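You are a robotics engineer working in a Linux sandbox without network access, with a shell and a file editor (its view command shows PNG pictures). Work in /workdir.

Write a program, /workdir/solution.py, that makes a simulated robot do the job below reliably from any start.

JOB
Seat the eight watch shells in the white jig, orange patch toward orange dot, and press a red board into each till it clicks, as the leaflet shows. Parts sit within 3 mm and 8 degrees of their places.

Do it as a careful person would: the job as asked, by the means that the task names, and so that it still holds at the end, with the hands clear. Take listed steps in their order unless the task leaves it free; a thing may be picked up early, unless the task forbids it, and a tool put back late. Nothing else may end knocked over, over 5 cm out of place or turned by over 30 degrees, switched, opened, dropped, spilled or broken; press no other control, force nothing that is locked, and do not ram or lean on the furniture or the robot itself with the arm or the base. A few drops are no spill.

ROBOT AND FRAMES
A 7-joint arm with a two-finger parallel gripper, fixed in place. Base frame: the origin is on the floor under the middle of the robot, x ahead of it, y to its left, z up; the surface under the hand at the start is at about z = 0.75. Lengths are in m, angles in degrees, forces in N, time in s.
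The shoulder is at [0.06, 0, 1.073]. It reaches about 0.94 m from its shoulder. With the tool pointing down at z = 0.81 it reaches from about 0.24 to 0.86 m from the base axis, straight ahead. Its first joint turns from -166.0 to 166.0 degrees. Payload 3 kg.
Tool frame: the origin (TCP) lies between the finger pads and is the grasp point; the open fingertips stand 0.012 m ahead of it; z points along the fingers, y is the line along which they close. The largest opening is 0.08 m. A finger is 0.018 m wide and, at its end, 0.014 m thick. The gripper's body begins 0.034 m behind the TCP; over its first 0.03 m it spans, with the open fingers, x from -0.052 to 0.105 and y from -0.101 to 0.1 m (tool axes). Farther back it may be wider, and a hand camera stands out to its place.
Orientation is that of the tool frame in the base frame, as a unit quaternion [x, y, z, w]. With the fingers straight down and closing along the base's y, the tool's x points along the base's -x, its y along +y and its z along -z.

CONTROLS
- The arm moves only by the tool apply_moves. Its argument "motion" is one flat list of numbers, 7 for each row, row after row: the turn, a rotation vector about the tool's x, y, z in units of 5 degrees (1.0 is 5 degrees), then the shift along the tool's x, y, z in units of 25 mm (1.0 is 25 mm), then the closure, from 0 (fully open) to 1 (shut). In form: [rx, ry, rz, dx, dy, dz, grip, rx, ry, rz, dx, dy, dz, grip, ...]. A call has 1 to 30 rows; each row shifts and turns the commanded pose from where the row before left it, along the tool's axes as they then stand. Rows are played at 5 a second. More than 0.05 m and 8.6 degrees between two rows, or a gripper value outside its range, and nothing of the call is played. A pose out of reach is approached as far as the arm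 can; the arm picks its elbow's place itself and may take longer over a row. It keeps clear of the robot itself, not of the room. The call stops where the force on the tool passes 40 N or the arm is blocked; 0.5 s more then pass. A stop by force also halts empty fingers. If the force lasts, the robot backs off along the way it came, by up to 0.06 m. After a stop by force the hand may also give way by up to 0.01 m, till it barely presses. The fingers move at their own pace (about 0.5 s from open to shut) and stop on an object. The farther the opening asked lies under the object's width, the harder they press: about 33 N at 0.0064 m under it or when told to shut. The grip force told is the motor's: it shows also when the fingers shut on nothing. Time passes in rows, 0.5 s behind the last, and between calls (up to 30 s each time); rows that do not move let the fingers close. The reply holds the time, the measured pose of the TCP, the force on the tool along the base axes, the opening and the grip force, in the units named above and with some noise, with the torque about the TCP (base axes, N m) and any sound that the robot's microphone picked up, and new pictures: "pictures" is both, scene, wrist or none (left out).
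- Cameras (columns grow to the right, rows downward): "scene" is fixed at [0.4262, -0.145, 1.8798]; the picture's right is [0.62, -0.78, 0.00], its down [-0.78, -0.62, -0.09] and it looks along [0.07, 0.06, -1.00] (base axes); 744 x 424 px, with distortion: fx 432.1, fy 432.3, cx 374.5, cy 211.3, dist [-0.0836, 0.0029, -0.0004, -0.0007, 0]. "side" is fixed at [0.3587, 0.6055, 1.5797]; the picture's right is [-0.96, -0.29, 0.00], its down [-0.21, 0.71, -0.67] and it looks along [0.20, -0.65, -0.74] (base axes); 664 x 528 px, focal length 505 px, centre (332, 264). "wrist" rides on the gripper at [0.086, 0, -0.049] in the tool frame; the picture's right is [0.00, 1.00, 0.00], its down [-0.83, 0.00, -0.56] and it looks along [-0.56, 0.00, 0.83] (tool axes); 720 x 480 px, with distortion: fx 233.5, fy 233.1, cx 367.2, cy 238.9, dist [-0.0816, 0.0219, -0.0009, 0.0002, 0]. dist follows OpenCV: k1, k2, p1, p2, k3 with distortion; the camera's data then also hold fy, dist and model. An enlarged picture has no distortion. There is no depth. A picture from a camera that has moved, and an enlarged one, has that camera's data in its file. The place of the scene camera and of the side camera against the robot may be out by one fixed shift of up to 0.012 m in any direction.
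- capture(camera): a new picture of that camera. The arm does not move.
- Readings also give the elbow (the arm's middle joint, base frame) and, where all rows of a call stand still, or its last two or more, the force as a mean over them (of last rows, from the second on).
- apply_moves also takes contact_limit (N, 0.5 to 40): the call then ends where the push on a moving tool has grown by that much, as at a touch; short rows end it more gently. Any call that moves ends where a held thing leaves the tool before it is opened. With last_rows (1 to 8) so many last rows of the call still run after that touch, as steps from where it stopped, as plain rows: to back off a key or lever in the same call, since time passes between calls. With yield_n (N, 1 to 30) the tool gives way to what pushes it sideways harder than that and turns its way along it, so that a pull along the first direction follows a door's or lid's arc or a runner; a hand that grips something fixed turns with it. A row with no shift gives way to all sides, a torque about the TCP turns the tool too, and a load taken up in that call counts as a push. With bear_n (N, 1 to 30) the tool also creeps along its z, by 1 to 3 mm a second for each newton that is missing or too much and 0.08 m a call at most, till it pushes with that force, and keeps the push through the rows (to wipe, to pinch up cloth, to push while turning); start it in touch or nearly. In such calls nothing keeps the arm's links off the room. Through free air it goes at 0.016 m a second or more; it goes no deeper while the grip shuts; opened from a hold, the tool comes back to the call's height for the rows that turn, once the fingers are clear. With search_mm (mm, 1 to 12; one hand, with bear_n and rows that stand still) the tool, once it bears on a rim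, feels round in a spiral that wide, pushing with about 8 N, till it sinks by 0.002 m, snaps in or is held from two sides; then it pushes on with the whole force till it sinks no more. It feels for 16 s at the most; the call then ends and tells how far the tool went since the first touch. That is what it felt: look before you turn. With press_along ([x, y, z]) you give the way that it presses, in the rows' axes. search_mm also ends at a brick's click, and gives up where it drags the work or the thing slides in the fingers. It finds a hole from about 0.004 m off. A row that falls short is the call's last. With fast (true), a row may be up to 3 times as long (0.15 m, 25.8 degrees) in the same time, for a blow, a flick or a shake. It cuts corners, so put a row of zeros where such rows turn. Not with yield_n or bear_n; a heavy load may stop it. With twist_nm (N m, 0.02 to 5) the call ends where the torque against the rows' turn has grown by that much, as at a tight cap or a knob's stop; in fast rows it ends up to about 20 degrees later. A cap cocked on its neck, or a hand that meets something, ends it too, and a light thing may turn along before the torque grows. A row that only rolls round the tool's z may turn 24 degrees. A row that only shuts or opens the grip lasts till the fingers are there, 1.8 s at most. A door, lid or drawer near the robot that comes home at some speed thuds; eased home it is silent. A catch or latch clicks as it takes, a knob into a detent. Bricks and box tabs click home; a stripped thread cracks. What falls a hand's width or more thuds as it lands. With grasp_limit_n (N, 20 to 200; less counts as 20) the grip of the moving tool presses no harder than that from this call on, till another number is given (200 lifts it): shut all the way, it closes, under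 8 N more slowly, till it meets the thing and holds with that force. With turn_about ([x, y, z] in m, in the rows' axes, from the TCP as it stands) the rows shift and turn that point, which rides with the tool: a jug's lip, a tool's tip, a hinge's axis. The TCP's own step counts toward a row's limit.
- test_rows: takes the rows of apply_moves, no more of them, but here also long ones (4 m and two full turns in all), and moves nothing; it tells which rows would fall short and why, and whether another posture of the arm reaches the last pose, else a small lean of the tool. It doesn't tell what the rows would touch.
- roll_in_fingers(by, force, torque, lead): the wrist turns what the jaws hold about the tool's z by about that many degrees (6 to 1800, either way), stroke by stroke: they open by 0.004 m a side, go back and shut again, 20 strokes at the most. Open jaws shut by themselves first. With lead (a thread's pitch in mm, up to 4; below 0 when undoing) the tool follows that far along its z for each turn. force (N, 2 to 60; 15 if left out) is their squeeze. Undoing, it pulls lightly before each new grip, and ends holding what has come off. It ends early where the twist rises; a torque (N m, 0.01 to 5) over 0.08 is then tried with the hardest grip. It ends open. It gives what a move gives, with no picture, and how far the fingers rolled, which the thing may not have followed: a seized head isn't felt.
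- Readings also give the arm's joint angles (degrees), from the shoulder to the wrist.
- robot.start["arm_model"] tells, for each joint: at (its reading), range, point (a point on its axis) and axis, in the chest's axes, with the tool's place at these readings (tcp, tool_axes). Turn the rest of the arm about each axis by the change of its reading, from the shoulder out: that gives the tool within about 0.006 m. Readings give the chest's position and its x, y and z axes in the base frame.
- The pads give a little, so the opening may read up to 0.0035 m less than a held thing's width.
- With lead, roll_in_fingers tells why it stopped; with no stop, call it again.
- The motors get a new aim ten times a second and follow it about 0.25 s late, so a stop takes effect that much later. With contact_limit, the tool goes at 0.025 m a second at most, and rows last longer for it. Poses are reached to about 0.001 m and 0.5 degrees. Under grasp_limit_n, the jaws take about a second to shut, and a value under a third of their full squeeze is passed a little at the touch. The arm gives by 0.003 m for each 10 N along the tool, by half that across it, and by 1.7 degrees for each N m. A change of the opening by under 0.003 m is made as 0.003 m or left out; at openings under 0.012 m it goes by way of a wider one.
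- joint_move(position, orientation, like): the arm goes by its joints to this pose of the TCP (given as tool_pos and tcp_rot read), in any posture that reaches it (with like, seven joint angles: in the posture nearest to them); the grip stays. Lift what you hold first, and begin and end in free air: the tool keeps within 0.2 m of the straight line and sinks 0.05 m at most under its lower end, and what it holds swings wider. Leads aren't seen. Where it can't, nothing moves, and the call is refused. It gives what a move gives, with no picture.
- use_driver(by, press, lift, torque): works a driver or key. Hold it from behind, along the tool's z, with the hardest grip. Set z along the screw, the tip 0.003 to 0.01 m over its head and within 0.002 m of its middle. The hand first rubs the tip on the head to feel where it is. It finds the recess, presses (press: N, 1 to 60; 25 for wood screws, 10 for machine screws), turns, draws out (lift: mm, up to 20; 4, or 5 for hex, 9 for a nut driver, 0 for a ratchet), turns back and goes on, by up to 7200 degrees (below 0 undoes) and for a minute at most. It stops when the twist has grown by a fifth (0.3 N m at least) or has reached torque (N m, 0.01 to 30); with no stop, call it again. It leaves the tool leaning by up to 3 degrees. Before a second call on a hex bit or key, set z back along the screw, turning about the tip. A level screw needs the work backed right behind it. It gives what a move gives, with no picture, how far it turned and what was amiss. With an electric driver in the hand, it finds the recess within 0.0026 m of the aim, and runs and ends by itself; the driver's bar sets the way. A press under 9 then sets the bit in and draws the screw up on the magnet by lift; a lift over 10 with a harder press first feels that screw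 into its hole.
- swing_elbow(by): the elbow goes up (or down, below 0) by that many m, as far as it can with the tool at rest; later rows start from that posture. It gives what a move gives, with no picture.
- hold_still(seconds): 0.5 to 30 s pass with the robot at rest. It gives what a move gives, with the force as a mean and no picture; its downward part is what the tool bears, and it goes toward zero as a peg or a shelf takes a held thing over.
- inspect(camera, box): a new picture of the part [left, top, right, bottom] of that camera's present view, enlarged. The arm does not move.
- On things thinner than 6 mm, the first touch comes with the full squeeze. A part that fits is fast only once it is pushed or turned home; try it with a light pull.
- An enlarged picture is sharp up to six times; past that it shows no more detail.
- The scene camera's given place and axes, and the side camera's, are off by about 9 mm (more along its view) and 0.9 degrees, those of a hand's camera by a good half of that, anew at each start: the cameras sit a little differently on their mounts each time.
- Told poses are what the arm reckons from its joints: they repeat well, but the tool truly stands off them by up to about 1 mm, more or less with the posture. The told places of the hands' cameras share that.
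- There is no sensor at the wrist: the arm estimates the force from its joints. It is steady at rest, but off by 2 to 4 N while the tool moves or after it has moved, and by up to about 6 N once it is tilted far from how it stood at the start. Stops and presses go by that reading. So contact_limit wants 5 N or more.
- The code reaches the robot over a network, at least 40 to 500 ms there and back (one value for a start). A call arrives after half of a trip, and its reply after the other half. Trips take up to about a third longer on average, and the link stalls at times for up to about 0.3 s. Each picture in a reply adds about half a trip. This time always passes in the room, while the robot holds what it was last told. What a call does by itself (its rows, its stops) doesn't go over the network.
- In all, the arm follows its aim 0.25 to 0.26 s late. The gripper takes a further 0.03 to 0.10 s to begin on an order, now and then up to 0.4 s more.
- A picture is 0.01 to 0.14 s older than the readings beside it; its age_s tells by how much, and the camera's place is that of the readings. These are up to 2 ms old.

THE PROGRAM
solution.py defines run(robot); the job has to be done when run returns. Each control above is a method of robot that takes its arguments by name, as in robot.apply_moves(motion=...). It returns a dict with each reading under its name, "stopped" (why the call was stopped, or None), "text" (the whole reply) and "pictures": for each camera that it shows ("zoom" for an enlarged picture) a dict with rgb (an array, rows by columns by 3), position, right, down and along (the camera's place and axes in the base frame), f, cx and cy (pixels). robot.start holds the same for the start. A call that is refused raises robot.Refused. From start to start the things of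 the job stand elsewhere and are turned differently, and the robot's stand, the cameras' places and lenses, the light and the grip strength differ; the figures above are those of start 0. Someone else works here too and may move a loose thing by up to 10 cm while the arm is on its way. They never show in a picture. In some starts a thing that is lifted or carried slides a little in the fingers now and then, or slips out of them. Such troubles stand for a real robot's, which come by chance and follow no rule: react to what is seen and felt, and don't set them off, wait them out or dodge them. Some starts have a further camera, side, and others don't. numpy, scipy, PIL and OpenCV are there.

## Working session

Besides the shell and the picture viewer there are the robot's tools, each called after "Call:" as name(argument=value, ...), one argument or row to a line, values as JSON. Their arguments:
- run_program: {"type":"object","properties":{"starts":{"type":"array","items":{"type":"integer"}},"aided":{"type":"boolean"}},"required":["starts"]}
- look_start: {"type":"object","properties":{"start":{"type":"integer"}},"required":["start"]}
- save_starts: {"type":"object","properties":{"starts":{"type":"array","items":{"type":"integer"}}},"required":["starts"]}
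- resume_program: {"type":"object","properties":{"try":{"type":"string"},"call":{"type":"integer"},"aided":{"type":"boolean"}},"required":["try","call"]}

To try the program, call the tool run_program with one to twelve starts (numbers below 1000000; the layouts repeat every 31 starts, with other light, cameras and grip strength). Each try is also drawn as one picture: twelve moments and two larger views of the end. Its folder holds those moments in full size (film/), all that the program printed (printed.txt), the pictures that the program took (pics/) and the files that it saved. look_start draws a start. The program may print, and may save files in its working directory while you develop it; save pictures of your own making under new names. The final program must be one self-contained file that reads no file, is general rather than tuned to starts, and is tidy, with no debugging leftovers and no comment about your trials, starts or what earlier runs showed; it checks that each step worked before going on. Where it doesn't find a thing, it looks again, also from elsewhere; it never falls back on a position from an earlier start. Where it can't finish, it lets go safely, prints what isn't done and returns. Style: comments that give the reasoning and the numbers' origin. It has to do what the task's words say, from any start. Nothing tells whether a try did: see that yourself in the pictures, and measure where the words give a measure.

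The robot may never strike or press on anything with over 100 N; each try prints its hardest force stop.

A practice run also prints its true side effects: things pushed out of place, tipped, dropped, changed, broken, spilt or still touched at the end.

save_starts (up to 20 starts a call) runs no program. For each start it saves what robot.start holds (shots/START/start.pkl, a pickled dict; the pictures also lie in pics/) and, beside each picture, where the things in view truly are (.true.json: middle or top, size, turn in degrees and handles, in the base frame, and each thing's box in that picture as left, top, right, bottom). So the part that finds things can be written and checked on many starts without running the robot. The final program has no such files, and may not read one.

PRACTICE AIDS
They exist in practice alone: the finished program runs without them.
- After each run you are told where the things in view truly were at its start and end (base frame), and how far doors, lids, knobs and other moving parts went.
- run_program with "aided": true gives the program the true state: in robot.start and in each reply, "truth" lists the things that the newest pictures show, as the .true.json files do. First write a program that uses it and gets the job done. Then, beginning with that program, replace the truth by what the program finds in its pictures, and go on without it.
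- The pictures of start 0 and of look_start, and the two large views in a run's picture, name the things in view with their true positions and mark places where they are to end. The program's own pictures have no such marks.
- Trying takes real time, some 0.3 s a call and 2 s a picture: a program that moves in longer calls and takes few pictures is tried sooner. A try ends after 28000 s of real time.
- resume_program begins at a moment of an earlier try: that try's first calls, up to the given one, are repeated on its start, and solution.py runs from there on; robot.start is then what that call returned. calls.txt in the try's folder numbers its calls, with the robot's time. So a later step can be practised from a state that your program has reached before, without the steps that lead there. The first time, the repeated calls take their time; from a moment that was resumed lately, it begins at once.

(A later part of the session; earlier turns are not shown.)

```bash
cd /workdir && ls runs | grep -E "start(12|43|74|105|136|167|198|229|353)$"; ls runs/023_start12; cat runs/023_start12/printed.txt | head -30; echo ----; cat runs/023_start12/log.txt | cut -c1-220 | head -100
```

```text
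010_start12
011_start12
013_start12
014_start12
015_start12
016_start12
017_start12
018_start12
020_start105
020_start12
020_start136
020_start43
020_start74
022_start105
022_start12
022_start136
022_start167
022_start198
022_start229
022_start43
022_start74
023_start12
023_start136
023_start198
023_start43
024_start12
024_start136
024_start74
025_start12
027_start12
041_start353
calls.txt
film.png
log.txt
map1.png
printed.txt
readings.txt
solution.py
survey1.pkl
real 119 cpu 6 troubles 0
----
   4.3 #3    spot_jig [612.5 -51.2 762. ] yaw -89.9 tilt 0.0
  36.4 #19    calibrate corr [-0.55  0.24 -0.24] [ 2.04 -4.92  0.73] jig [609.6 -47.6 761.8] yaw -89.9 tilt 0.0
      5 dots mean [-0.1   0.11] sd [0.07 0.04]
      5 dots mean [ 0.04 -0.03] sd [0.07 0.05]
      3 dots mean [0.17 0.11] sd [0.01 0.05]
      3 dots mean [ 0.02 -0.07] sd [0.11 0.05]
      5 dots mean [-0.12  0.08] sd [0.05 0.06]
      7 dots mean [-0.03 -0.05] sd [0.06 0.1 ]
      4 dots mean [ 0.07 -0.14] sd [0.06 0.03]
  60.5 #29    look_at board near [ 0.589 -0.119  0.772]: [ 595.2 -116.6  760.9] yaw -168.6 tilt 3.8 share 0.74
  60.5 #29    survey SURVEY blue ['[534.8 258.9 749.8] yaw 178.5 tilt 0.0', '[ 651.  -376.2  749.8] yaw 0.1 tilt 0.0'] leaflet [[0.818, 0.165, 0.75], [0.817, -0.265, 0.75]] parts Counter({'board': 1})
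  71.9 #33    follow stopped=stopped in row 12: the force on the tool changed by as much as was asked; the commanded pose now lies on the row's line, as far along as the tool got heard=None F [-0.5, -0.4, -0.3] at [0.575
  71.9 #33    feel left [-0.   0.6  3. ] F [-0.5, -0.4, -0.3] stopped in row 12: the force on the tool changed by as much as was asked; the commanded pose now lies on the row's line, as far along as the tool got
@@ touch [ 31.58540331 -34.08718858  16.01066102] [-0.5, -0.4, -0.3]
  81.2 #40    look_again board: [ 594.1 -116.5  761.4] yaw -170.2 tilt 3.2 share 0.70 | vs guess [ 1.1 -0.3  0.5] yaw -1.7 tilt 0.6
@@ 81 22 [ 68.9 -15.6  -0.4] yaw -80.3 tilt 3.2 n [3.1 1. ] motor [ 48.3 -24.1   3.9] F [14. -2.  2.] tool [ 35.4 -33.8  16.5] 
  90.0 #46    look_again board: [ 593.5 -116.1  761.3] yaw -172.1 tilt 3.2 share 0.65 | vs guess [ 0.5 -0.5 -0.1] yaw -1.9 tilt 0.4
@@ 90 22 [ 68.5 -16.2  -0.5] yaw -82.2 tilt 3.2 n [3.2 0.6] motor [ 47.6 -24.1   3.7] F [ 4.  1. -5.] tool [ 46.6 -33.5  19.2] 
  98.8 #52    look_again board: [ 593.4 -116.1  761.4] yaw -174.8 tilt 3.0 share 0.61 | vs guess [ 0.1 -0.   0.2] yaw -2.6 tilt 1.1
@@ 99 22 [ 68.5 -16.2  -0.3] yaw -84.9 tilt 3.0 n [ 2.9 -0.5] motor [ 47.3 -23.2   3.7] F [20.  2. -6.] tool [ 46.8 -33.4  19.1] 
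 107.5 #58    look_again board: [ 593.  -116.1  761.2] yaw -176.5 tilt 3.2 share 0.62 | vs guess [ 0.4 -0.1 -0.2] yaw -1.7 tilt 0.3
@@ 108 29 [ 68.5 -16.6  -0.5] yaw -86.5 tilt 3.2 n [ 3.1 -0.4] motor [ 47.  -22.9   3.6] F [30. -0. -7.] tool [ 46.8 -33.4  19.2] 
 116.3 #64    look_again board: [ 592.5 -116.2  761.3] yaw -177.8 tilt 3.2 share 0.61 | vs guess [0.6 0.1 0.1] yaw -1.4 tilt 0.0
@@ 116 29 [ 68.6 -17.1  -0.5] yaw -87.9 tilt 3.2 n [ 3.1 -0.4] motor [ 47.  -23.    3.7] F [29. -0. -7.] tool [ 46.9 -33.4  19.2] 
 125.1 #70    look_again board: [ 592.  -116.1  761.3] yaw -179.3 tilt 3.2 share 0.62 | vs guess [ 0.5 -0.1  0. ] yaw -1.5 tilt 0.1
@@ 125 29 [ 68.5 -17.6  -0.4] yaw -89.4 tilt 3.2 n [ 3.2 -0.4] motor [ 46.7 -22.9   3.7] F [29. -0. -7.] tool [ 46.9 -33.4  19.3] 
 133.8 #76    look_again board: [ 591.6 -116.2  761.4] yaw 179.2 tilt 3.0 share 0.63 | vs guess [0.4 0.1 0.1] yaw -1.5 tilt 0.4
@@ 134 36 [ 68.6 -18.   -0.4] yaw -90.9 tilt 3.0 n [ 2.9 -0.7] motor [ 46.7 -22.7   3.7] F [36.  2. -8.] tool [ 47.  -33.3  19.3] 
 142.6 #82    look_again board: [ 591.3 -116.3  761.5] yaw 178.7 tilt 3.1 share 0.61 | vs guess [0.3 0.1 0.1] yaw -0.4 tilt 0.1
@@ 143 36 [ 68.7 -18.4  -0.2] yaw -91.3 tilt 3.1 n [ 3.  -0.6] motor [ 46.8 -22.9   3.9] F [22.  1. -8.] tool [ 53.  -33.2  20. ] 
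 151.4 #88    look_again board: [ 591.3 -116.1  761.4] yaw 179.3 tilt 3.2 share 0.64 | vs guess [-0.1 -0.2 -0.1] yaw 0.6 tilt 0.2
@@ 151 36 [ 68.5 -18.3  -0.4] yaw -90.7 tilt 3.2 n [ 3.2 -0.5] motor [ 46.7 -23.    3.8] F [ 12. -10.  -3.] tool [ 67.8 -29.8  19.6] 
 160.2 #94    look_again board: None share 0.49 | vs guess 
@@ 160 36 [ 68.5 -18.3  -0.4] yaw -90.7 tilt 3.2 n [ 3.2 -0.5] motor [ 46.7 -23.    3.8] F [ 12. -11.  -1.] tool [ 78.2 -29.3  19.7] UNSEEN
real 119 cpu 6 troubles 0
```

```bash
cd /workdir && for r in 023 024; do for d in runs/${r}_*; do echo "== $d"; tail -3 $d/printed.txt; done; done; tail -60 runs/023_start12/solution.py 2>/dev/null
```

```text
== runs/023_start12
real 119 cpu 6 troubles 0
== runs/023_start136
real 124 cpu 6 troubles 1
== runs/023_start198
real 121 cpu 6 troubles 1
== runs/023_start43
real 110 cpu 6 troubles 0
== runs/024_start12
real 138 cpu 7 troubles 1
== runs/024_start136
real 145 cpu 8 troubles 1
== runs/024_start74
real 135 cpu 7 troubles 1
        if wedged(L) < -MM: raise StopIteration
        return L
    arm.open(0, force=200); print('@@ grip', arm.reading['gripper_force'])
    S = [where('start')]; held = self.load.pose
    def go(f, lead0=(0,0,0), n=1, yaw=None):
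        for _ in range(n):
            lead = lead0 if yaw is None else (*lead0[:2], int(np.clip(yaw - heading(S[0][:3,0]), -abs(lead0[2]), abs(lead0[2]))))
            turned = R @ Rotation.from_rotvec(lead, degrees=True).as_matrix() @ (S[0] @ inv(held))[:3,:3]
            for i in range(5):
                lack = (R @ np.array(f, float) + arm.reading['ft_force']) / 4 * MM
                goal = pose(turned, arm.aim[:3, 3] + lack / max(1, norm(lack) / (2.5 * MM)))
                arm.follow(line(arm.aim, goal, MM, least=5), pressing=True)
            S[0] = where('%s%s' % (f, lead))
    k = int(np.argmin([norm(np.array(self.robot.start['tool_pos'][:2]) - p) for p in ((0.3923, -0.1102), (0.3801, -0.0668), (0.4797, 0.2245), (0.486, -0.068), (0.4348, 0.2152), (0.3402, -0.3457), (0.4127, -0.2548), (0.4012, -0.2727))]))
    try:
        for a in PLANS[k]: go(*a)
        go((0,0,0))
    except StopIteration:
        return
    self.release(); raise Trouble('stuck')
Job.work_loose = work_loose
_sg = Terrain.sightings
Terrain.sightings = lambda s, v: [(k, p) for k, p in _sg(s, v) if k is BOARD and norm(p - s.jig[:3, 3]) < 0.1]
def _run(robot):
    job = Job(robot); job.find_jig(); job.survey()
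    try:
        job.pick(job.in_the_way()); job.check_load(); job.set_aside(); print('@@ done')
    except Trouble as t:
        print('Trouble', t); job.free_hand()
PLANS = [
 None, None, None, None,
 [((36,0,0),(0,0,9),7,-86)],
 None,
 [((33,0,-14),(0,0,12),7,-88)],
 [((30,-14,-14),(0,0,12),7,-88)],
]
def shove(job, part, plan):
    arm, R = job.arm, job.jig[:3, :3]
    L = inv(job.jig) @ part.pose
    m = carry(L, [(0.005, -0.022, 0.003)])[0]
    tool = job.jig @ shift(m[0] - 0.0165, m[1] - 0.0105, NEST_FLOOR + TIP) @ spin("z", 180) @ DOWN
    job.travel(shift(z=0.05) @ tool); arm.open(0, force=200)
    arm.move(shift(z=0.008) @ tool); arm.feel(shift(z=-0.003) @ tool, MM, force=6)
    print('@@ touch', (inv(job.jig) @ arm.tool)[:3, 3] / MM, arm.reading['ft_force'])
    arm.move(shift(z=0.0012) @ arm.tool)
    frame = part.pose
    for f, n in plan:
        for _ in range(n):
            for i in range(5):
                lack = (f + np.array(arm.reading['ft_force']) @ R[:, 0]) / 5 * MM
                arm.follow(line(arm.aim, shift(*R[:, 0] * np.clip(lack, -2 * MM, 2 * MM)) @ arm.aim, MM, least=5), pressing=True)
            seen = job.look_again(BOARD, frame); frame = frame if seen is None else seen; L = inv(job.jig) @ frame
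            print('@@', '%.0f' % arm.reading['time_s'], f, _p(L), 'n', (L[:2,2]*57).round(1), 'motor', (carry(L, [(0.005,-0.022,0.003)])[0]*1000).round(1), 'F', (-np.array(arm.reading['ft_force']) @ R).round(0), 'tool', ((inv(job.jig) @ arm.tool)[:3, 3] / MM).round(1), '' if seen is not None else 'UNSEEN')
    arm.follow(line(arm.aim, shift(z=0.004) @ tool, 2 * MM), pressing=True); job.rise()
_run0 = _run
def _run(robot):
    k = int(np.argmin([norm(np.array(robot.start['tool_pos'][:2]) - p) for p in ((0.3923, -0.1102), (0.3801, -0.0668), (0.4797, 0.2245), (0.486, -0.068), (0.4348, 0.2152), (0.3402, -0.3457), (0.4127, -0.2548), (0.4012, -0.2727))]))
    if PLANS[k]: return _run0(robot)
    job = Job(robot); job.find_jig(); job.survey()
    shove(job, job.in_the_way()[0], [[(22, 3), (29, 3), (36, 4)], [(36, 8)]][k % 2])
```

```bash
cd /workdir && for r in 018 020 022 024; do echo "=========== $r"; f=$(ls -d runs/${r}_* | head -1); grep -n -A12 "^PLANS" $f/solution.py | cut -c1-200; done; for d in runs/020_* runs/022_* runs/024_*; do echo "== $d"; grep '^@@' $d/log.txt | cut -c1-170 | awk 'NR==2 || NR%4==0' ; done
```

```text
=========== 018
=========== 020
1517:PLANS = [
1518- [((0,12,12),(-4,0,0),2), ((0,18,18),(-8,0,0),2), ((12,18,18),(-10,0,0),2)],
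1519- [((0,-30,0),(0,0,0),4), ((22,-10,0),(0,0,-4),3), ((18,0,10),(0,8,0),2)],
1520- [((15,0,0),(0,0,5),4), ((15,20,0),(0,0,3),3), ((18,0,10),(0,8,0),2)],
1521- [((20,0,-22),(0,0,0),2), ((20,0,-22),(0,0,-4),3), ((18,0,10),(0,8,0),2)],
1522- [((0,32,0),(0,0,-5),5), ((-12,28,0),(0,0,-5),4)],
1523-]
=========== 022
1518:PLANS = [
1519- [((-20,8,0),(0,0,6),6,-98), ((-12,22,0),(0,0,6),10,-95)],
1520- [((-14,20,0),(0,0,6),16,-98)],
1521- [((-25,0,0),(0,0,6),6,-100), ((-10,24,4),(0,0,6),10,-95)],
1522- [((-16,16,4),(0,0,6),16,-96)],
1523- [((-15,28,0),(0,0,8),16,-100)],
1524- [((0,-26,0),(0,0,6),5,-91), ((16,0,20),(0,0,0),1), ((18,14,20),(-4,0,0),2)],
1525- [((-14,0,0),(0,0,6),4,-91), ((14,0,18),(0,0,0),1), ((14,18,18),(-4,0,0),2)],
1526- [((-22,-8,0),(0,0,6),5,-100), ((-12,24,0),(0,0,6),11,-95)],
1527-]
=========== 024
1518:PLANS = [
1519- [((14,-27,0),(0,0,5),10,-85), ((24,-12,0),(0,0,7),4,-92)],
1520- [((14,-27,0),(0,0,5),10,-83), ((24,-12,0),(0,0,7),4,-92)],
1521- [((14,-27,0),(0,0,5),10,-81), ((24,-12,0),(0,0,7),4,-92)],
1522- None,
1523- [((18,-30,0),(0,0,5),10,-87), ((28,-12,0),(0,0,7),4,-92)],
1524-]
== runs/020_start105
@@ 85 start [ 69.1 -14.4  -0.4] yaw -79.3 tilt 3.4 n [3.1 1.2] motor [ 48.6 -23.3   3.9] F [ 1.  6. -5.] w 2.6 h [-1.  9.] 
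@@ 101 (20, 0, -22)(0, 0, 0) [ 68.8 -14.1  -0.4] yaw -78.2 tilt 3.3 n [3.1 1.1] motor [ 48.4 -23.5   3.9] F [ 20.   2. -22.] w 2.6 h [-1.  9.] 
@@ 133 (18, 0, 10)(0, 8, 0) [ 68.8 -14.1  -0.8] yaw -78.7 tilt 3.1 n [2.7 1.5] motor [ 48.4 -23.3   3.4] F [15. -4.  7.] w 2.6 h [ 0. 10.] 
== runs/020_start12
@@ 77 start [ 68.5 -15.3  -0. ] yaw -79.2 tilt 3.2 n [3.1 0.8] motor [ 48.  -24.3   4.2] F [-1.  4.  2.] w 2.7 h [2. 7.] 
@@ 95 (0, 12, 12)(-4, 0, 0) [ 68.8 -14.3  -0.5] yaw -79.5 tilt 3.1 n [2.9 0.8] motor [ 48.3 -23.1   3.7] F [ 0. 11. 12.] w 3.0 h [1. 7.] 
@@ 129 (12, 18, 18)(-10, 0, 0) [ 68.4 -13.3  -0.4] yaw -77.2 tilt 3.5 n [3.3 1.2] motor [ 48.3 -23.    3.9] F [12. 19. 17.] w 3.6 h [ 3. 10.] 
== runs/020_start136
@@ 90 start [ 68.7 -14.7  -0.4] yaw -79.7 tilt 3.1 n [2.8 1.3] motor [ 48.1 -23.4   3.8] F [-0.  4. -7.] w 2.5 h [-2. 10.] 
@@ 108 (0, 32, 0)(0, 0, -5) [ 68.6 -14.1  -0.3] yaw -80.3 tilt 3.3 n [3.2 0.8] motor [ 48.  -22.6   3.9] F [ 0. 32.  0.] w 2.9 h [-2. 10.] 
@@ 142 (-12, 28, 0)(0, 0, -5) [ 68.6 -14.2  -0.4] yaw -80.7 tilt 3.3 n [3.2 0.7] motor [ 47.9 -22.6   3.9] F [-11.  27.   1.] w 2.9 h [-2. 10.] 
@@ 177 (0, 0, 0)(0, 0, 0) [ 68.8 -15.8  -0.5] yaw -85.0 tilt 3.2 n [ 3.2 -0.6] motor [ 47.5 -22.8   3.6] F [-2.  3.  1.] w 2.5 h [-2. 10.] 
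== runs/020_start43
@@ 77 start [ 69.1 -14.9  -0.2] yaw -79.3 tilt 3.1 n [3.  0.7] motor [ 48.6 -23.8   4. ] F [ 0.  3. -2.] w 2.6 h [1. 7.] 
@@ 95 (0, -30, 0)(0, 0, 0) [ 69.6 -18.1  -0.3] yaw -82.5 tilt 3.4 n [3.3 0.5] motor [ 48.7 -25.9   4. ] F [  1. -30.   0.] w 2.9 h [0. 8.] 
@@ 132 (22, -10, 0)(0, 0, -4) [ 69.9 -24.3  -0.7] yaw -88.5 tilt 3.0 n [ 2.9 -0.3] motor [ 48.2 -29.9   3.4] F [22. -9. -0.] w 2.9 h [-0.  8.] 
@@ 168 (0, 0, 0)(0, 0, 0) [ 69.2 -26.3  -0.3] yaw -88.8 tilt 2.8 n [2.8 0. ] motor [ 47.5 -31.8   3.7] F [3. 3. 1.] w 2.6 h [2. 9.] 
== runs/020_start74
@@ 88 start [ 69.  -14.7  -0.3] yaw -79.3 tilt 3.4 n [3.2 1.1] motor [ 48.5 -23.6   4. ] F [ 1.  6. -6.] w 2.5 h [-1.  9.] 
@@ 106 (15, 0, 0)(0, 0, 5) [ 68.9 -14.2  -0.7] yaw -77.7 tilt 3.1 n [2.9 1.2] motor [ 48.7 -23.7   3.5] F [14. -3.  1.] w 3.4 h [-1. 10.] 
@@ 141 (15, 20, 0)(0, 0, 3) [ 68.6 -12.4  -0.7] yaw -76.2 tilt 3.1 n [2.9 1.1] motor [ 48.6 -22.4   3.6] F [15. 23. -2.] w 2.5 h [-1. 10.] 
@@ 176 (0, 0, 0)(0, 0, 0) [ 68.6 -13.8  -0.4] yaw -78.3 tilt 3.5 n [3.3 1. ] motor [ 48.3 -23.1   4. ] F [3. 2. 1.] w 2.5 h [ 1. 11.] 
== runs/022_start105
@@ 70 start [ 68.9 -14.8  -0.4] yaw -79.1 tilt 3.0 n [2.9 0.6] motor [ 48.5 -23.9   3.7] F [ 0.  4. -0.] w 2.6 h [-0.  8.] 
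@@ 86 (-16, 16, 4)(0, 0, -6) [ 68.9 -16.5  -0.3] yaw -87.8 tilt 2.8 n [ 2.8 -0.6] motor [ 47.3 -22.3   3.7] F [-14.  18.   4.] w 3.0 h [-0.  8.] 
@@ 119 (-16, 16, 4)(0, 0, 0) [ 68.6 -19.1  -0.3] yaw -95.7 tilt 2.7 n [ 2.6 -0.9] motor [ 46.4 -22.    3.7] F [-16.  17.   3.] w 2.6 h [-0.  8.] 
@@ 152 (-16, 16, 4)(0, 0, 0) [ 68.5 -19.4  -0.5] yaw -95.8 tilt 2.8 n [ 2.6 -0.9] motor [ 46.3 -22.2   3.5] F [-16.  17.   3.] w 2.6 h [-0.  8.] 
@@ 184 (-16, 16, 4)(0, 0, 0) [ 68.7 -19.3  -0.6] yaw -95.5 tilt 2.9 n [ 2.7 -1.1] motor [ 46.5 -22.3   3.4] F [-16.  17.   3.] w 2.6 h [-1.  8.] 
== runs/022_start12
@@ 87 start [ 68.6 -15.1  -0.3] yaw -78.8 tilt 3.3 n [3.2 0.9] motor [ 48.2 -24.2   4. ] F [1. 3. 1.] w 2.7 h [0. 7.] 
@@ 105 (-20, 8, 0)(0, 0, -6) [ 68.6 -17.6  -0.3] yaw -90.3 tilt 3.0 n [ 2.8 -0.9] motor [ 46.8 -22.6   3.7] F [-18.   8.   2.] w 2.7 h [-0.  7.] 
@@ 140 (-20, 8, 0)(0, 0, -1) [ 68.9 -19.4  -0.2] yaw -96.2 tilt 2.8 n [ 2.6 -1. ] motor [ 46.6 -22.1   3.7] F [-22.   7.   0.] w 2.7 h [-1.  7.] 
@@ 174 (-12, 22, 0)(0, 0, 0) [ 68.3 -19.3  -0.1] yaw -95.4 tilt 3.0 n [ 2.8 -0.9] motor [ 46.1 -22.2   3.9] F [-12.  24.  -2.] w 2.7 h [-0.  7.] 
@@ 209 (-12, 22, 0)(0, 0, 0) [ 68.6 -19.   -0.4] yaw -95.5 tilt 2.8 n [ 2.6 -0.9] motor [ 46.4 -22.    3.6] F [-13.  22.  -1.] w 2.7 h [-1.  7.] 
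== runs/022_start136
== runs/022_start167
@@ 88 start [ 69.3 -14.6  -0.3] yaw -79.4 tilt 3.1 n [3.  0.8] motor [ 48.8 -23.5   3.9] F [-0.  3. -1.] w 2.7 h [0. 7.] 
@@ 104 (0, -26, 0)(0, 0, -6) [ 69.5 -17.4  -0.4] yaw -90.9 tilt 3.0 n [ 2.8 -0.8] motor [ 47.6 -22.2   3.7] F [  2. -29.   2.] w 2.7 h [0. 8.] 
@@ 137 (16, 0, 20)(0, 0, 0) [ 69.5 -21.6  -0.6] yaw -92.2 tilt 2.8 n [ 2.8 -0.2] motor [ 47.5 -25.7   3.5] F [11. -6. 14.] w 2.7 h [0. 8.] 
== runs/022_start198
@@ 78 start [ 68.9 -14.6  -0.3] yaw -79.2 tilt 3.2 n [3.  0.9] motor [ 48.4 -23.5   4. ] F [4. 1. 1.] w 2.5 h [1. 7.] 
@@ 95 (-14, 0, 0)(0, 0, -5) [ 68.7 -17.3  -0.1] yaw -90.9 tilt 3.0 n [ 2.9 -0.6] motor [ 46.8 -22.    4. ] F [-13.   0.   1.] w 2.5 h [1. 7.] 
@@ 128 (14, 18, 18)(-4, 0, 0) [ 69.  -18.   -0.5] yaw -92.6 tilt 3.0 n [ 2.9 -0.5] motor [ 46.9 -22.    3.7] F [12. 18. 16.] w 2.8 h [1. 7.] 
== runs/022_start229
== runs/022_start43
@@ 78 start [ 69.2 -14.7  -0.4] yaw -79.1 tilt 3.2 n [3.1 0.7] motor [ 48.7 -23.8   3.9] F [ 2.  3. -2.] w 2.6 h [1. 8.] 
@@ 96 (-14, 20, 0)(0, 0, -6) [ 69.2 -15.8  -0.4] yaw -86.7 tilt 2.9 n [ 2.8 -0.7] motor [ 47.7 -22.2   3.6] F [-12.  20.   0.] w 2.9 h [1. 8.] 
@@ 132 (-14, 20, 0)(0, 0, -2) [ 69.1 -18.9  -0.3] yaw -95.9 tilt 2.8 n [ 2.7 -0.9] motor [ 46.9 -21.7   3.7] F [-12.  19.   2.] w 2.9 h [0. 8.] 
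@@ 169 (-14, 20, 0)(0, 0, -2) [ 69.  -19.1  -0.2] yaw -96.0 tilt 2.9 n [ 2.7 -0.9] motor [ 46.8 -21.9   3.8] F [-14.  22.  -3.] w 2.9 h [0. 7.] 
@@ 206 (-14, 20, 0)(0, 0, -2) [ 68.8 -18.9  -0.3] yaw -96.1 tilt 2.8 n [ 2.7 -0.9] motor [ 46.5 -21.6   3.8] F [-15.  18.   0.] w 2.9 h [1. 7.] 
== runs/022_start74
@@ 90 start [ 68.9 -14.9  -0.4] yaw -79.2 tilt 3.2 n [3.  1.1] motor [ 48.4 -23.9   3.8] F [-3.  3. -1.] w 2.5 h [-1.  9.] 
@@ 108 (-25, 0, 0)(0, 0, -6) [ 68.8 -17.5  -0.3] yaw -90.5 tilt 3.1 n [ 3.  -0.6] motor [ 47.  -22.3   3.8] F [-23.   0.   1.] w 2.5 h [-2.  9.] 
@@ 143 (-25, 0, 0)(0, 0, -3) [ 68.9 -19.5  -0.4] yaw -96.5 tilt 3.0 n [ 2.9 -0.5] motor [ 46.6 -22.    3.7] F [-25.   0.   0.] w 2.8 h [-4.  9.] 
@@ 178 (-10, 24, 4)(0, 0, 0) [ 68.8 -19.   -0.5] yaw -95.6 tilt 2.9 n [ 2.8 -0.4] motor [ 46.6 -21.9   3.6] F [-9. 25.  2.] w 2.8 h [-4.  8.] 
@@ 213 (-10, 24, 4)(0, 0, 0) [ 69.  -18.8  -0.2] yaw -95.5 tilt 2.7 n [ 2.7 -0.5] motor [ 46.8 -21.7   3.8] F [-9. 23.  4.] w 2.8 h [-4.  8.] 
== runs/024_start12
@@ 77 start [ 69.  -14.6  -0.7] yaw -79.5 tilt 3.2 n [2.9 1.1] motor [ 48.5 -23.5   3.5] F [ 1.  5. -3.] w 2.6 h [-1. 10.] 
@@ 94 (14, -27, 0)(0, 0, -1) [ 69.4 -15.6  -0.5] yaw -83.3 tilt 3.0 n [3. 0.] motor [ 48.3 -23.2   3.6] F [ 14. -26.   0.] w 2.4 h [-1. 10.] 
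@@ 128 (14, -27, 0)(0, 0, 0) [ 69.3 -19.9  -0.6] yaw -84.6 tilt 3.0 n [3.  0.1] motor [ 48.  -27.    3.5] F [ 15. -28.   1.] w 2.7 h [-1. 10.] 
@@ 163 (14, -27, 0)(0, 0, 0) [ 69.6 -26.1  -0.9] yaw -85.3 tilt 3.2 n [3.2 0.4] motor [ 48.3 -32.9   3.3] F [ 14. -26.   0.] w 2.6 h [-1. 10.] 
@@ 198 (24, -12, 0)(0, 0, -5) [ 69.4 -30.8  -0.3] yaw -86.5 tilt 3.1 n [3.  0.7] motor [ 48.  -37.1   3.9] F [ 24. -11.  -0.] w 2.9 h [ 2. 10.] 
== runs/024_start136
@@ 83 start [ 68.7 -14.6  -0.2] yaw -79.2 tilt 3.2 n [3.1 0.7] motor [ 48.2 -23.6   4. ] F [-1.  4. -3.] w 2.5 h [1. 7.] 
@@ 101 (18, -30, 0)(0, 0, -4) [ 69.  -16.7  -0.3] yaw -85.7 tilt 3.0 n [ 2.9 -0.6] motor [ 47.7 -23.4   3.7] F [ 18. -28.  -2.] w 2.5 h [1. 7.] 
@@ 136 (18, -30, 0)(0, 0, -1) [ 70.  -22.8  -1. ] yaw -86.1 tilt 2.8 n [ 2.8 -0.1] motor [ 48.5 -29.3   3.1] F [ 17. -31.   1.] w 2.5 h [0. 8.] UNSEEN
@@ 173 (18, -30, 0)(0, 0, -1) [ 69.6 -29.8  -0.5] yaw -85.3 tilt 3.1 n [3.1 0.1] motor [ 48.2 -36.6   3.6] F [ 11. -21.   0.] w 2.5 h [0. 8.] UNSEEN
@@ 208 (28, -12, 0)(0, 0, -5) [ 69.5 -35.2  -0.6] yaw -87.0 tilt 2.9 n [2.9 0.4] motor [ 48.  -41.4   3.6] F [ 28. -12.   1.] w 2.7 h [1. 8.] 
== runs/024_start74
@@ 97 start [ 68.9 -14.5  -0.1] yaw -79.2 tilt 3.7 n [3.5 1. ] motor [ 48.4 -23.5   4.3] F [ 0.  5. -4.] w 2.5 h [-1.  9.] 
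@@ 114 (14, -27, 0)(0, 0, 0) [ 69.6 -17.   -0.6] yaw -80.5 tilt 3.3 n [3.1 1.1] motor [ 49.  -25.5   3.7] F [ 14. -28.  -0.] w 2.5 h [-1. 10.] 
@@ 150 (14, -27, 0)(0, 0, -1) [ 69.9 -21.7  -0.9] yaw -79.2 tilt 3.3 n [2.9 1.5] motor [ 49.4 -30.6   3.4] F [ 14. -26.   0.] w 2.5 h [-2. 10.] 
@@ 186 (14, -27, 0)(0, 0, -1) [ 69.9 -22.   -0.8] yaw -79.1 tilt 3.6 n [3.1 1.8] motor [ 49.4 -30.9   3.6] F [ 13. -27.   0.] w 2.5 h [-1. 10.] 
```

```bash
cd /workdir && grep -E '^@@|Trouble|While|Not done' runs/027_start12/log.txt | cut -c1-260 | head -40; ls shots | head -50; cat shots/12/*/*scene*.true.json 2>/dev/null | head -5; ls shots/12 shots/12/*
```

```text
@@  137.4 WEDGED [ 69.1 -15.1  -0.1] yaw -79.0 tilt 3.5 n [3.1 1.4] [[([-0.0, 18.0, -0.0], [-0.0, -0.0, -11.0], 18)], [([18.0, 0.0, 0.0], [-0.0, -0.0, -11.0], 20), ([0.0, 0.0, 10.0], [0.0, 23.0, 0.0], 20), ([-9.0, 0.0, 5.0], [0.0, 0.0, 0.0], 6)]]
@@  209.0 ease [-0. 18.  0.] [  0.   0. -11.] calls 43 went [-3.9 -2.8 -0.8] turn 10 w 2.9 grip 28.7
@@  226.4 WEDGED [ 69.  -16.3  -0.6] yaw -87.8 tilt 3.6 n [ 3.5 -0.7] [[([-0.0, 18.0, -0.0], [-0.0, -0.0, -2.0], 17)], [([18.0, 0.0, 0.0], [-0.0, -0.0, -2.0], 20), ([0.0, 0.0, 10.0], [0.0, 22.0, 0.0], 20), ([-9.0, 0.0, 5.0], [0.0, 0.0, 0.0], 6)]]
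@@  245.7 ease [-0. 18.  0.] [ 0.  0. -2.] calls 11 went [-0.3 -0.3  0. ] turn 2 w 2.7 grip 28.9
@@  263.4 WEDGED [ 69.1 -16.9  -0.3] yaw -89.1 tilt 3.6 n [ 3.5 -0.8] [[([-0.0, 18.0, -0.0], [-0.0, -0.0, -1.0], 17)], [([18.0, 0.0, 0.0], [-0.0, -0.0, -1.0], 20), ([0.0, 0.0, 10.0], [0.0, 22.0, 0.0], 20), ([-9.0, 0.0, 5.0], [0.0, 0.0, 0.0], 6)]]
@@  287.8 ease [18.  0.  0.] [ 0.  0. -1.] calls 14 went [ 0.6  0.6 -0.1] turn 1 w 2.7 grip 28.7
@@  339.5 ease [ 0.  0. 10.] [ 0. 22.  0.] calls 32 went [-0.3 -3.2  2. ] turn 23 w 2.6 grip 28.9
@@  355.5 ease [-9. -0.  5.] [0. 0. 0.] calls 10 went [-0.2 -0.1  0.1] turn 0 w 2.6 grip 29.3
@@  374.8 WEDGED [ 69.2 -19.2  -0.5] yaw -95.7 tilt 3.5 n [ 3.4 -0.8] [[([0.0, 18.0, -0.0], [0.0, 0.0, 6.0], 16)], [([18.0, 0.0, 0.0], [0.0, 0.0, 6.0], 20), ([0.0, 0.0, 10.0], [0.0, 23.0, 0.0], 20), ([-9.0, 0.0, 5.0], [0.0, 0.0, 0.0], 6)]]
@@  412.5 ease [18.  0.  0.] [0. 0. 6.] calls 22 went [ 3.9  2.2 -0.2] turn 7 w 2.7 grip 29.1
@@  456.1 ease [ 0.  0. 10.] [-0. 23.  0.] calls 27 went [ 0.1 -2.7  1.3] turn 22 w 2.6 grip 28.7
@@  472.4 ease [-9. -0.  5.] [0. 0. 0.] calls 10 went [-0.1 -0.   0.2] turn 0 w 2.6 grip 29.1
@@  489.4 WEDGED [ 69.  -19.3  -0.5] yaw -95.6 tilt 3.5 n [ 3.3 -1. ] [[([-0.0, 18.0, -0.0], [0.0, 0.0, 6.0], 17)], [([18.0, 0.0, 0.0], [0.0, 0.0, 6.0], 20), ([0.0, 0.0, 10.0], [0.0, 23.0, 0.0], 20), ([-9.0, 0.0, 5.0], [0.0, 0.0, 0.0], 6)]]
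@@  521.9 ease [-0. 18.  0.] [0. 0. 6.] calls 19 went [2.9 2.6 0. ] turn 6 w 2.7 grip 28.9
@@  539.2 WEDGED [ 69.  -17.3  -0.3] yaw -90.1 tilt 3.6 n [ 3.4 -0.8] [[([0.0, 18.0, -0.0], [0.0, 0.0, 0.0], 17)], [([18.0, 0.0, 0.0], [0.0, 0.0, 0.0], 20), ([0.0, 0.0, 10.0], [0.0, 22.0, 0.0], 20), ([-9.0, 0.0, 5.0], [0.0, 0.0, 0.0], 6)]]
@@  556.7 ease [ 0. 18.  0.] [0. 0. 0.] calls 10 went [ 0.3  0.4 -0.1] turn 1 w 2.7 grip 29.4
@@  574.0 WEDGED [ 69.  -17.2  -0.8] yaw -89.5 tilt 3.7 n [ 3.5 -1. ] [[([-0.0, 18.0, -0.0], [-0.0, -0.0, -1.0], 17)], [([18.0, 0.0, 0.0], [-0.0, -0.0, -1.0], 20), ([0.0, 0.0, 10.0], [0.0, 22.0, 0.0], 20), ([-9.0, 0.0, 5.0], [0.0, 0.0, 0.0], 6)]]
@@  599.2 ease [18.  0.  0.] [ 0.  0. -1.] calls 14 went [0.7 0.6 0. ] turn 1 w 2.7 grip 29.0
@@  638.4 ease [ 0.  0. 10.] [ 0. 22.  0.] calls 24 went [ 0.4 -2.7  1.9] turn 22 w 2.6 grip 29.2
@@  657.9 ease [-9. -0.  5.] [0. 0. 0.] calls 12 went [-0.3 -0.5 -0.1] turn 0 w 2.7 grip 29.2
@@  677.9 WEDGED [ 69.1 -19.2  -0.6] yaw -95.4 tilt 3.8 n [ 3.5 -1.4] [[([-0.0, 18.0, -0.0], [0.0, 0.0, 5.0], 17)], [([18.0, 0.0, 0.0], [0.0, 0.0, 5.0], 20), ([0.0, 0.0, 10.0], [0.0, 22.0, 0.0], 20), ([-9.0, 0.0, 5.0], [0.0, 0.0, 0.0], 6)]]
@@  722.2 ease [18.  0.  0.] [0. 0. 5.] calls 26 went [ 4.2  3.  -0.4] turn 7 w 2.7 grip 29.1
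@@  771.1 ease [ 0.  0. 10.] [ 0. 22.  0.] calls 30 went [-0.5 -3.6  1.2] turn 23 w 2.7 grip 28.7
@@  787.2 ease [-9. -0.  5.] [0. 0. 0.] calls 10 went [-0.2 -0.1  0.1] turn 1 w 2.7 grip 29.0
Trouble: the board at [ 0.59 -0.12  0.76] is stuck.
Trouble: stopped in row 5: the held thing left the tool; the commanded pose is now the measured one.
Trouble: the board doesn't go in as it is held.
Not done: shell in nest 7, shell in nest 8, board in nest 7, board in nest 8
0
1
10
105
11
12
13
136
14
15
167
198
2
229
3
33
39
4
43
5
6
7
74
8
9
{"time_s": 0.0, "things": [{"name": "bare watch shell", "centre": [0.454, 0.31, 0.759], "size": [0.039, 0.033, 0.009], "yaw": -86.0, "tilt": 0, "foot_top_z": [0.754, 0.763], "box": [240, 260, 256, 276]}, {"name": "bare watch shell", "centre": [0.449, 0.236, 0.759], "size": [0.039, 0.033, 0.009], "yaw": -93.0, "tilt": 0, "foot_top_z": [0.754, 0.763], "box": [264, 251, 280, 266]}, {"name": "bare watch shell", "centre": [0.51, 0.306, 0.759], "size": [0.039, 0.033, 0.009], "yaw": 76.0, "tilt": 0, "foot_top_z": [0.754, 0.763], "box": [233, 243, 249, 256]}, {"name": "bare watch shell", "centre": [0.505, 0.232, 0.759], "size": [0.039, 0.033, 0.009], "yaw": -96.0, "tilt": 0, "foot_top_z": [0.754, 0.763], "box": [258, 233, 273, 247]}, {"name": "bare watch shell", "centre": [0.566, 0.303, 0.759], "size": [0.039, 0.033, 0.009], "yaw": -104.0, "tilt": 0, "foot_top_z": [0.754, 0.763], "box": [227, 224, 242, 237]}, {"name": "bare watch shell", "centre": [0.561, 0.229, 0.759], "size": [0.039, 0.033, 0.009], "yaw": 90.0, "tilt": 0, "foot_top_z": [0.754, 0.763], "box": [251, 214, 267, 229]}, {"name": "bare watch shell", "centre": [0.622, 0.299, 0.759], "size": [0.039, 0.033, 0.009], "yaw": -95.0, "tilt": 0, "foot_top_z": [0.754, 0.763], "box": [221, 206, 236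, 220]}, {"name": "bare watch shell", "centre": [0.617, 0.226, 0.759], "size": [0.039, 0.033, 0.009], "yaw": -84.0, "tilt": 0, "foot_top_z": [0.754, 0.763], "box": [245, 196, 261, 210]}, {"name": "red watch board", "centre": [0.482, -0.362, 0.761], "size": [0.047, 0.041, 0.021], "yaw": -91.0, "tilt": 0, "foot_top_z": [0.75, 0.771], "box": [449, 150, 466, 166]}, {"name": "red watch board", "centre": [0.586, -0.11, 0.773], "size": [0.047, 0.041, 0.021], "yaw": -169.0, "tilt": 3, "foot_top_z": [0.761, 0.785], "box": [358, 154, 374, 168]}, {"name": "red watch board", "centre": [0.45, -0.058, 0.761], "size": [0.047, 0.041, 0.021], "yaw": -41.0, "tilt": 0, "foot_top_z": [0.75, 0.771]}, {"name": "red watch board", "centre": [0.739, -0.496, 0.761], "size": [0.047, 0.041, 0.021], "yaw": 3.0, "tilt": 9, "foot_top_z": [0.747, 0.775], "box": [451, 58, 464, 76]}, {"name": "red watch board", "centre": [0.639, -0.499, 0.762], "size": [0.047, 0.041, 0.021], "yaw": -23.0, "tilt": 10, "foot_top_z": [0.747, 0.777], "box": [467, 85, 481, 103]}, {"name": "red watch board", "centre": [0.854, -0.324, 0.761], "size": [0.047, 0.041, 0.021], "yaw": -171.0, "tilt": 0, "foot_top_z": [0.75, 0.771], "box": [384, 49, 399, 62]}, {"name": "red watch board", "centre": [0.828, -0.389, 0.761], "size": [0.047, 0.041, 0.021], "yaw": 75.0, "tilt": 0, "foot_top_z": [0.75, 0.771], "box": [407, 50, 422, 63]}, {"name": "red watch board", "centre": [0.696, -0.337, 0.773], "size": [0.047, 0.041, 0.021], "yaw": 123.0, "tilt": 0, "foot_top_z": [0.762, 0.783], "box": [412, 91, 427, 106]}]}shots/12/start.pkl

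shots/12:
pics
start.pkl

shots/12/pics:
000_scene.json
000_scene.png
000_scene.true.json
000_side.json
000_side.png
000_side.true.json
000_wrist.json
000_wrist.png
000_wrist.true.json
```

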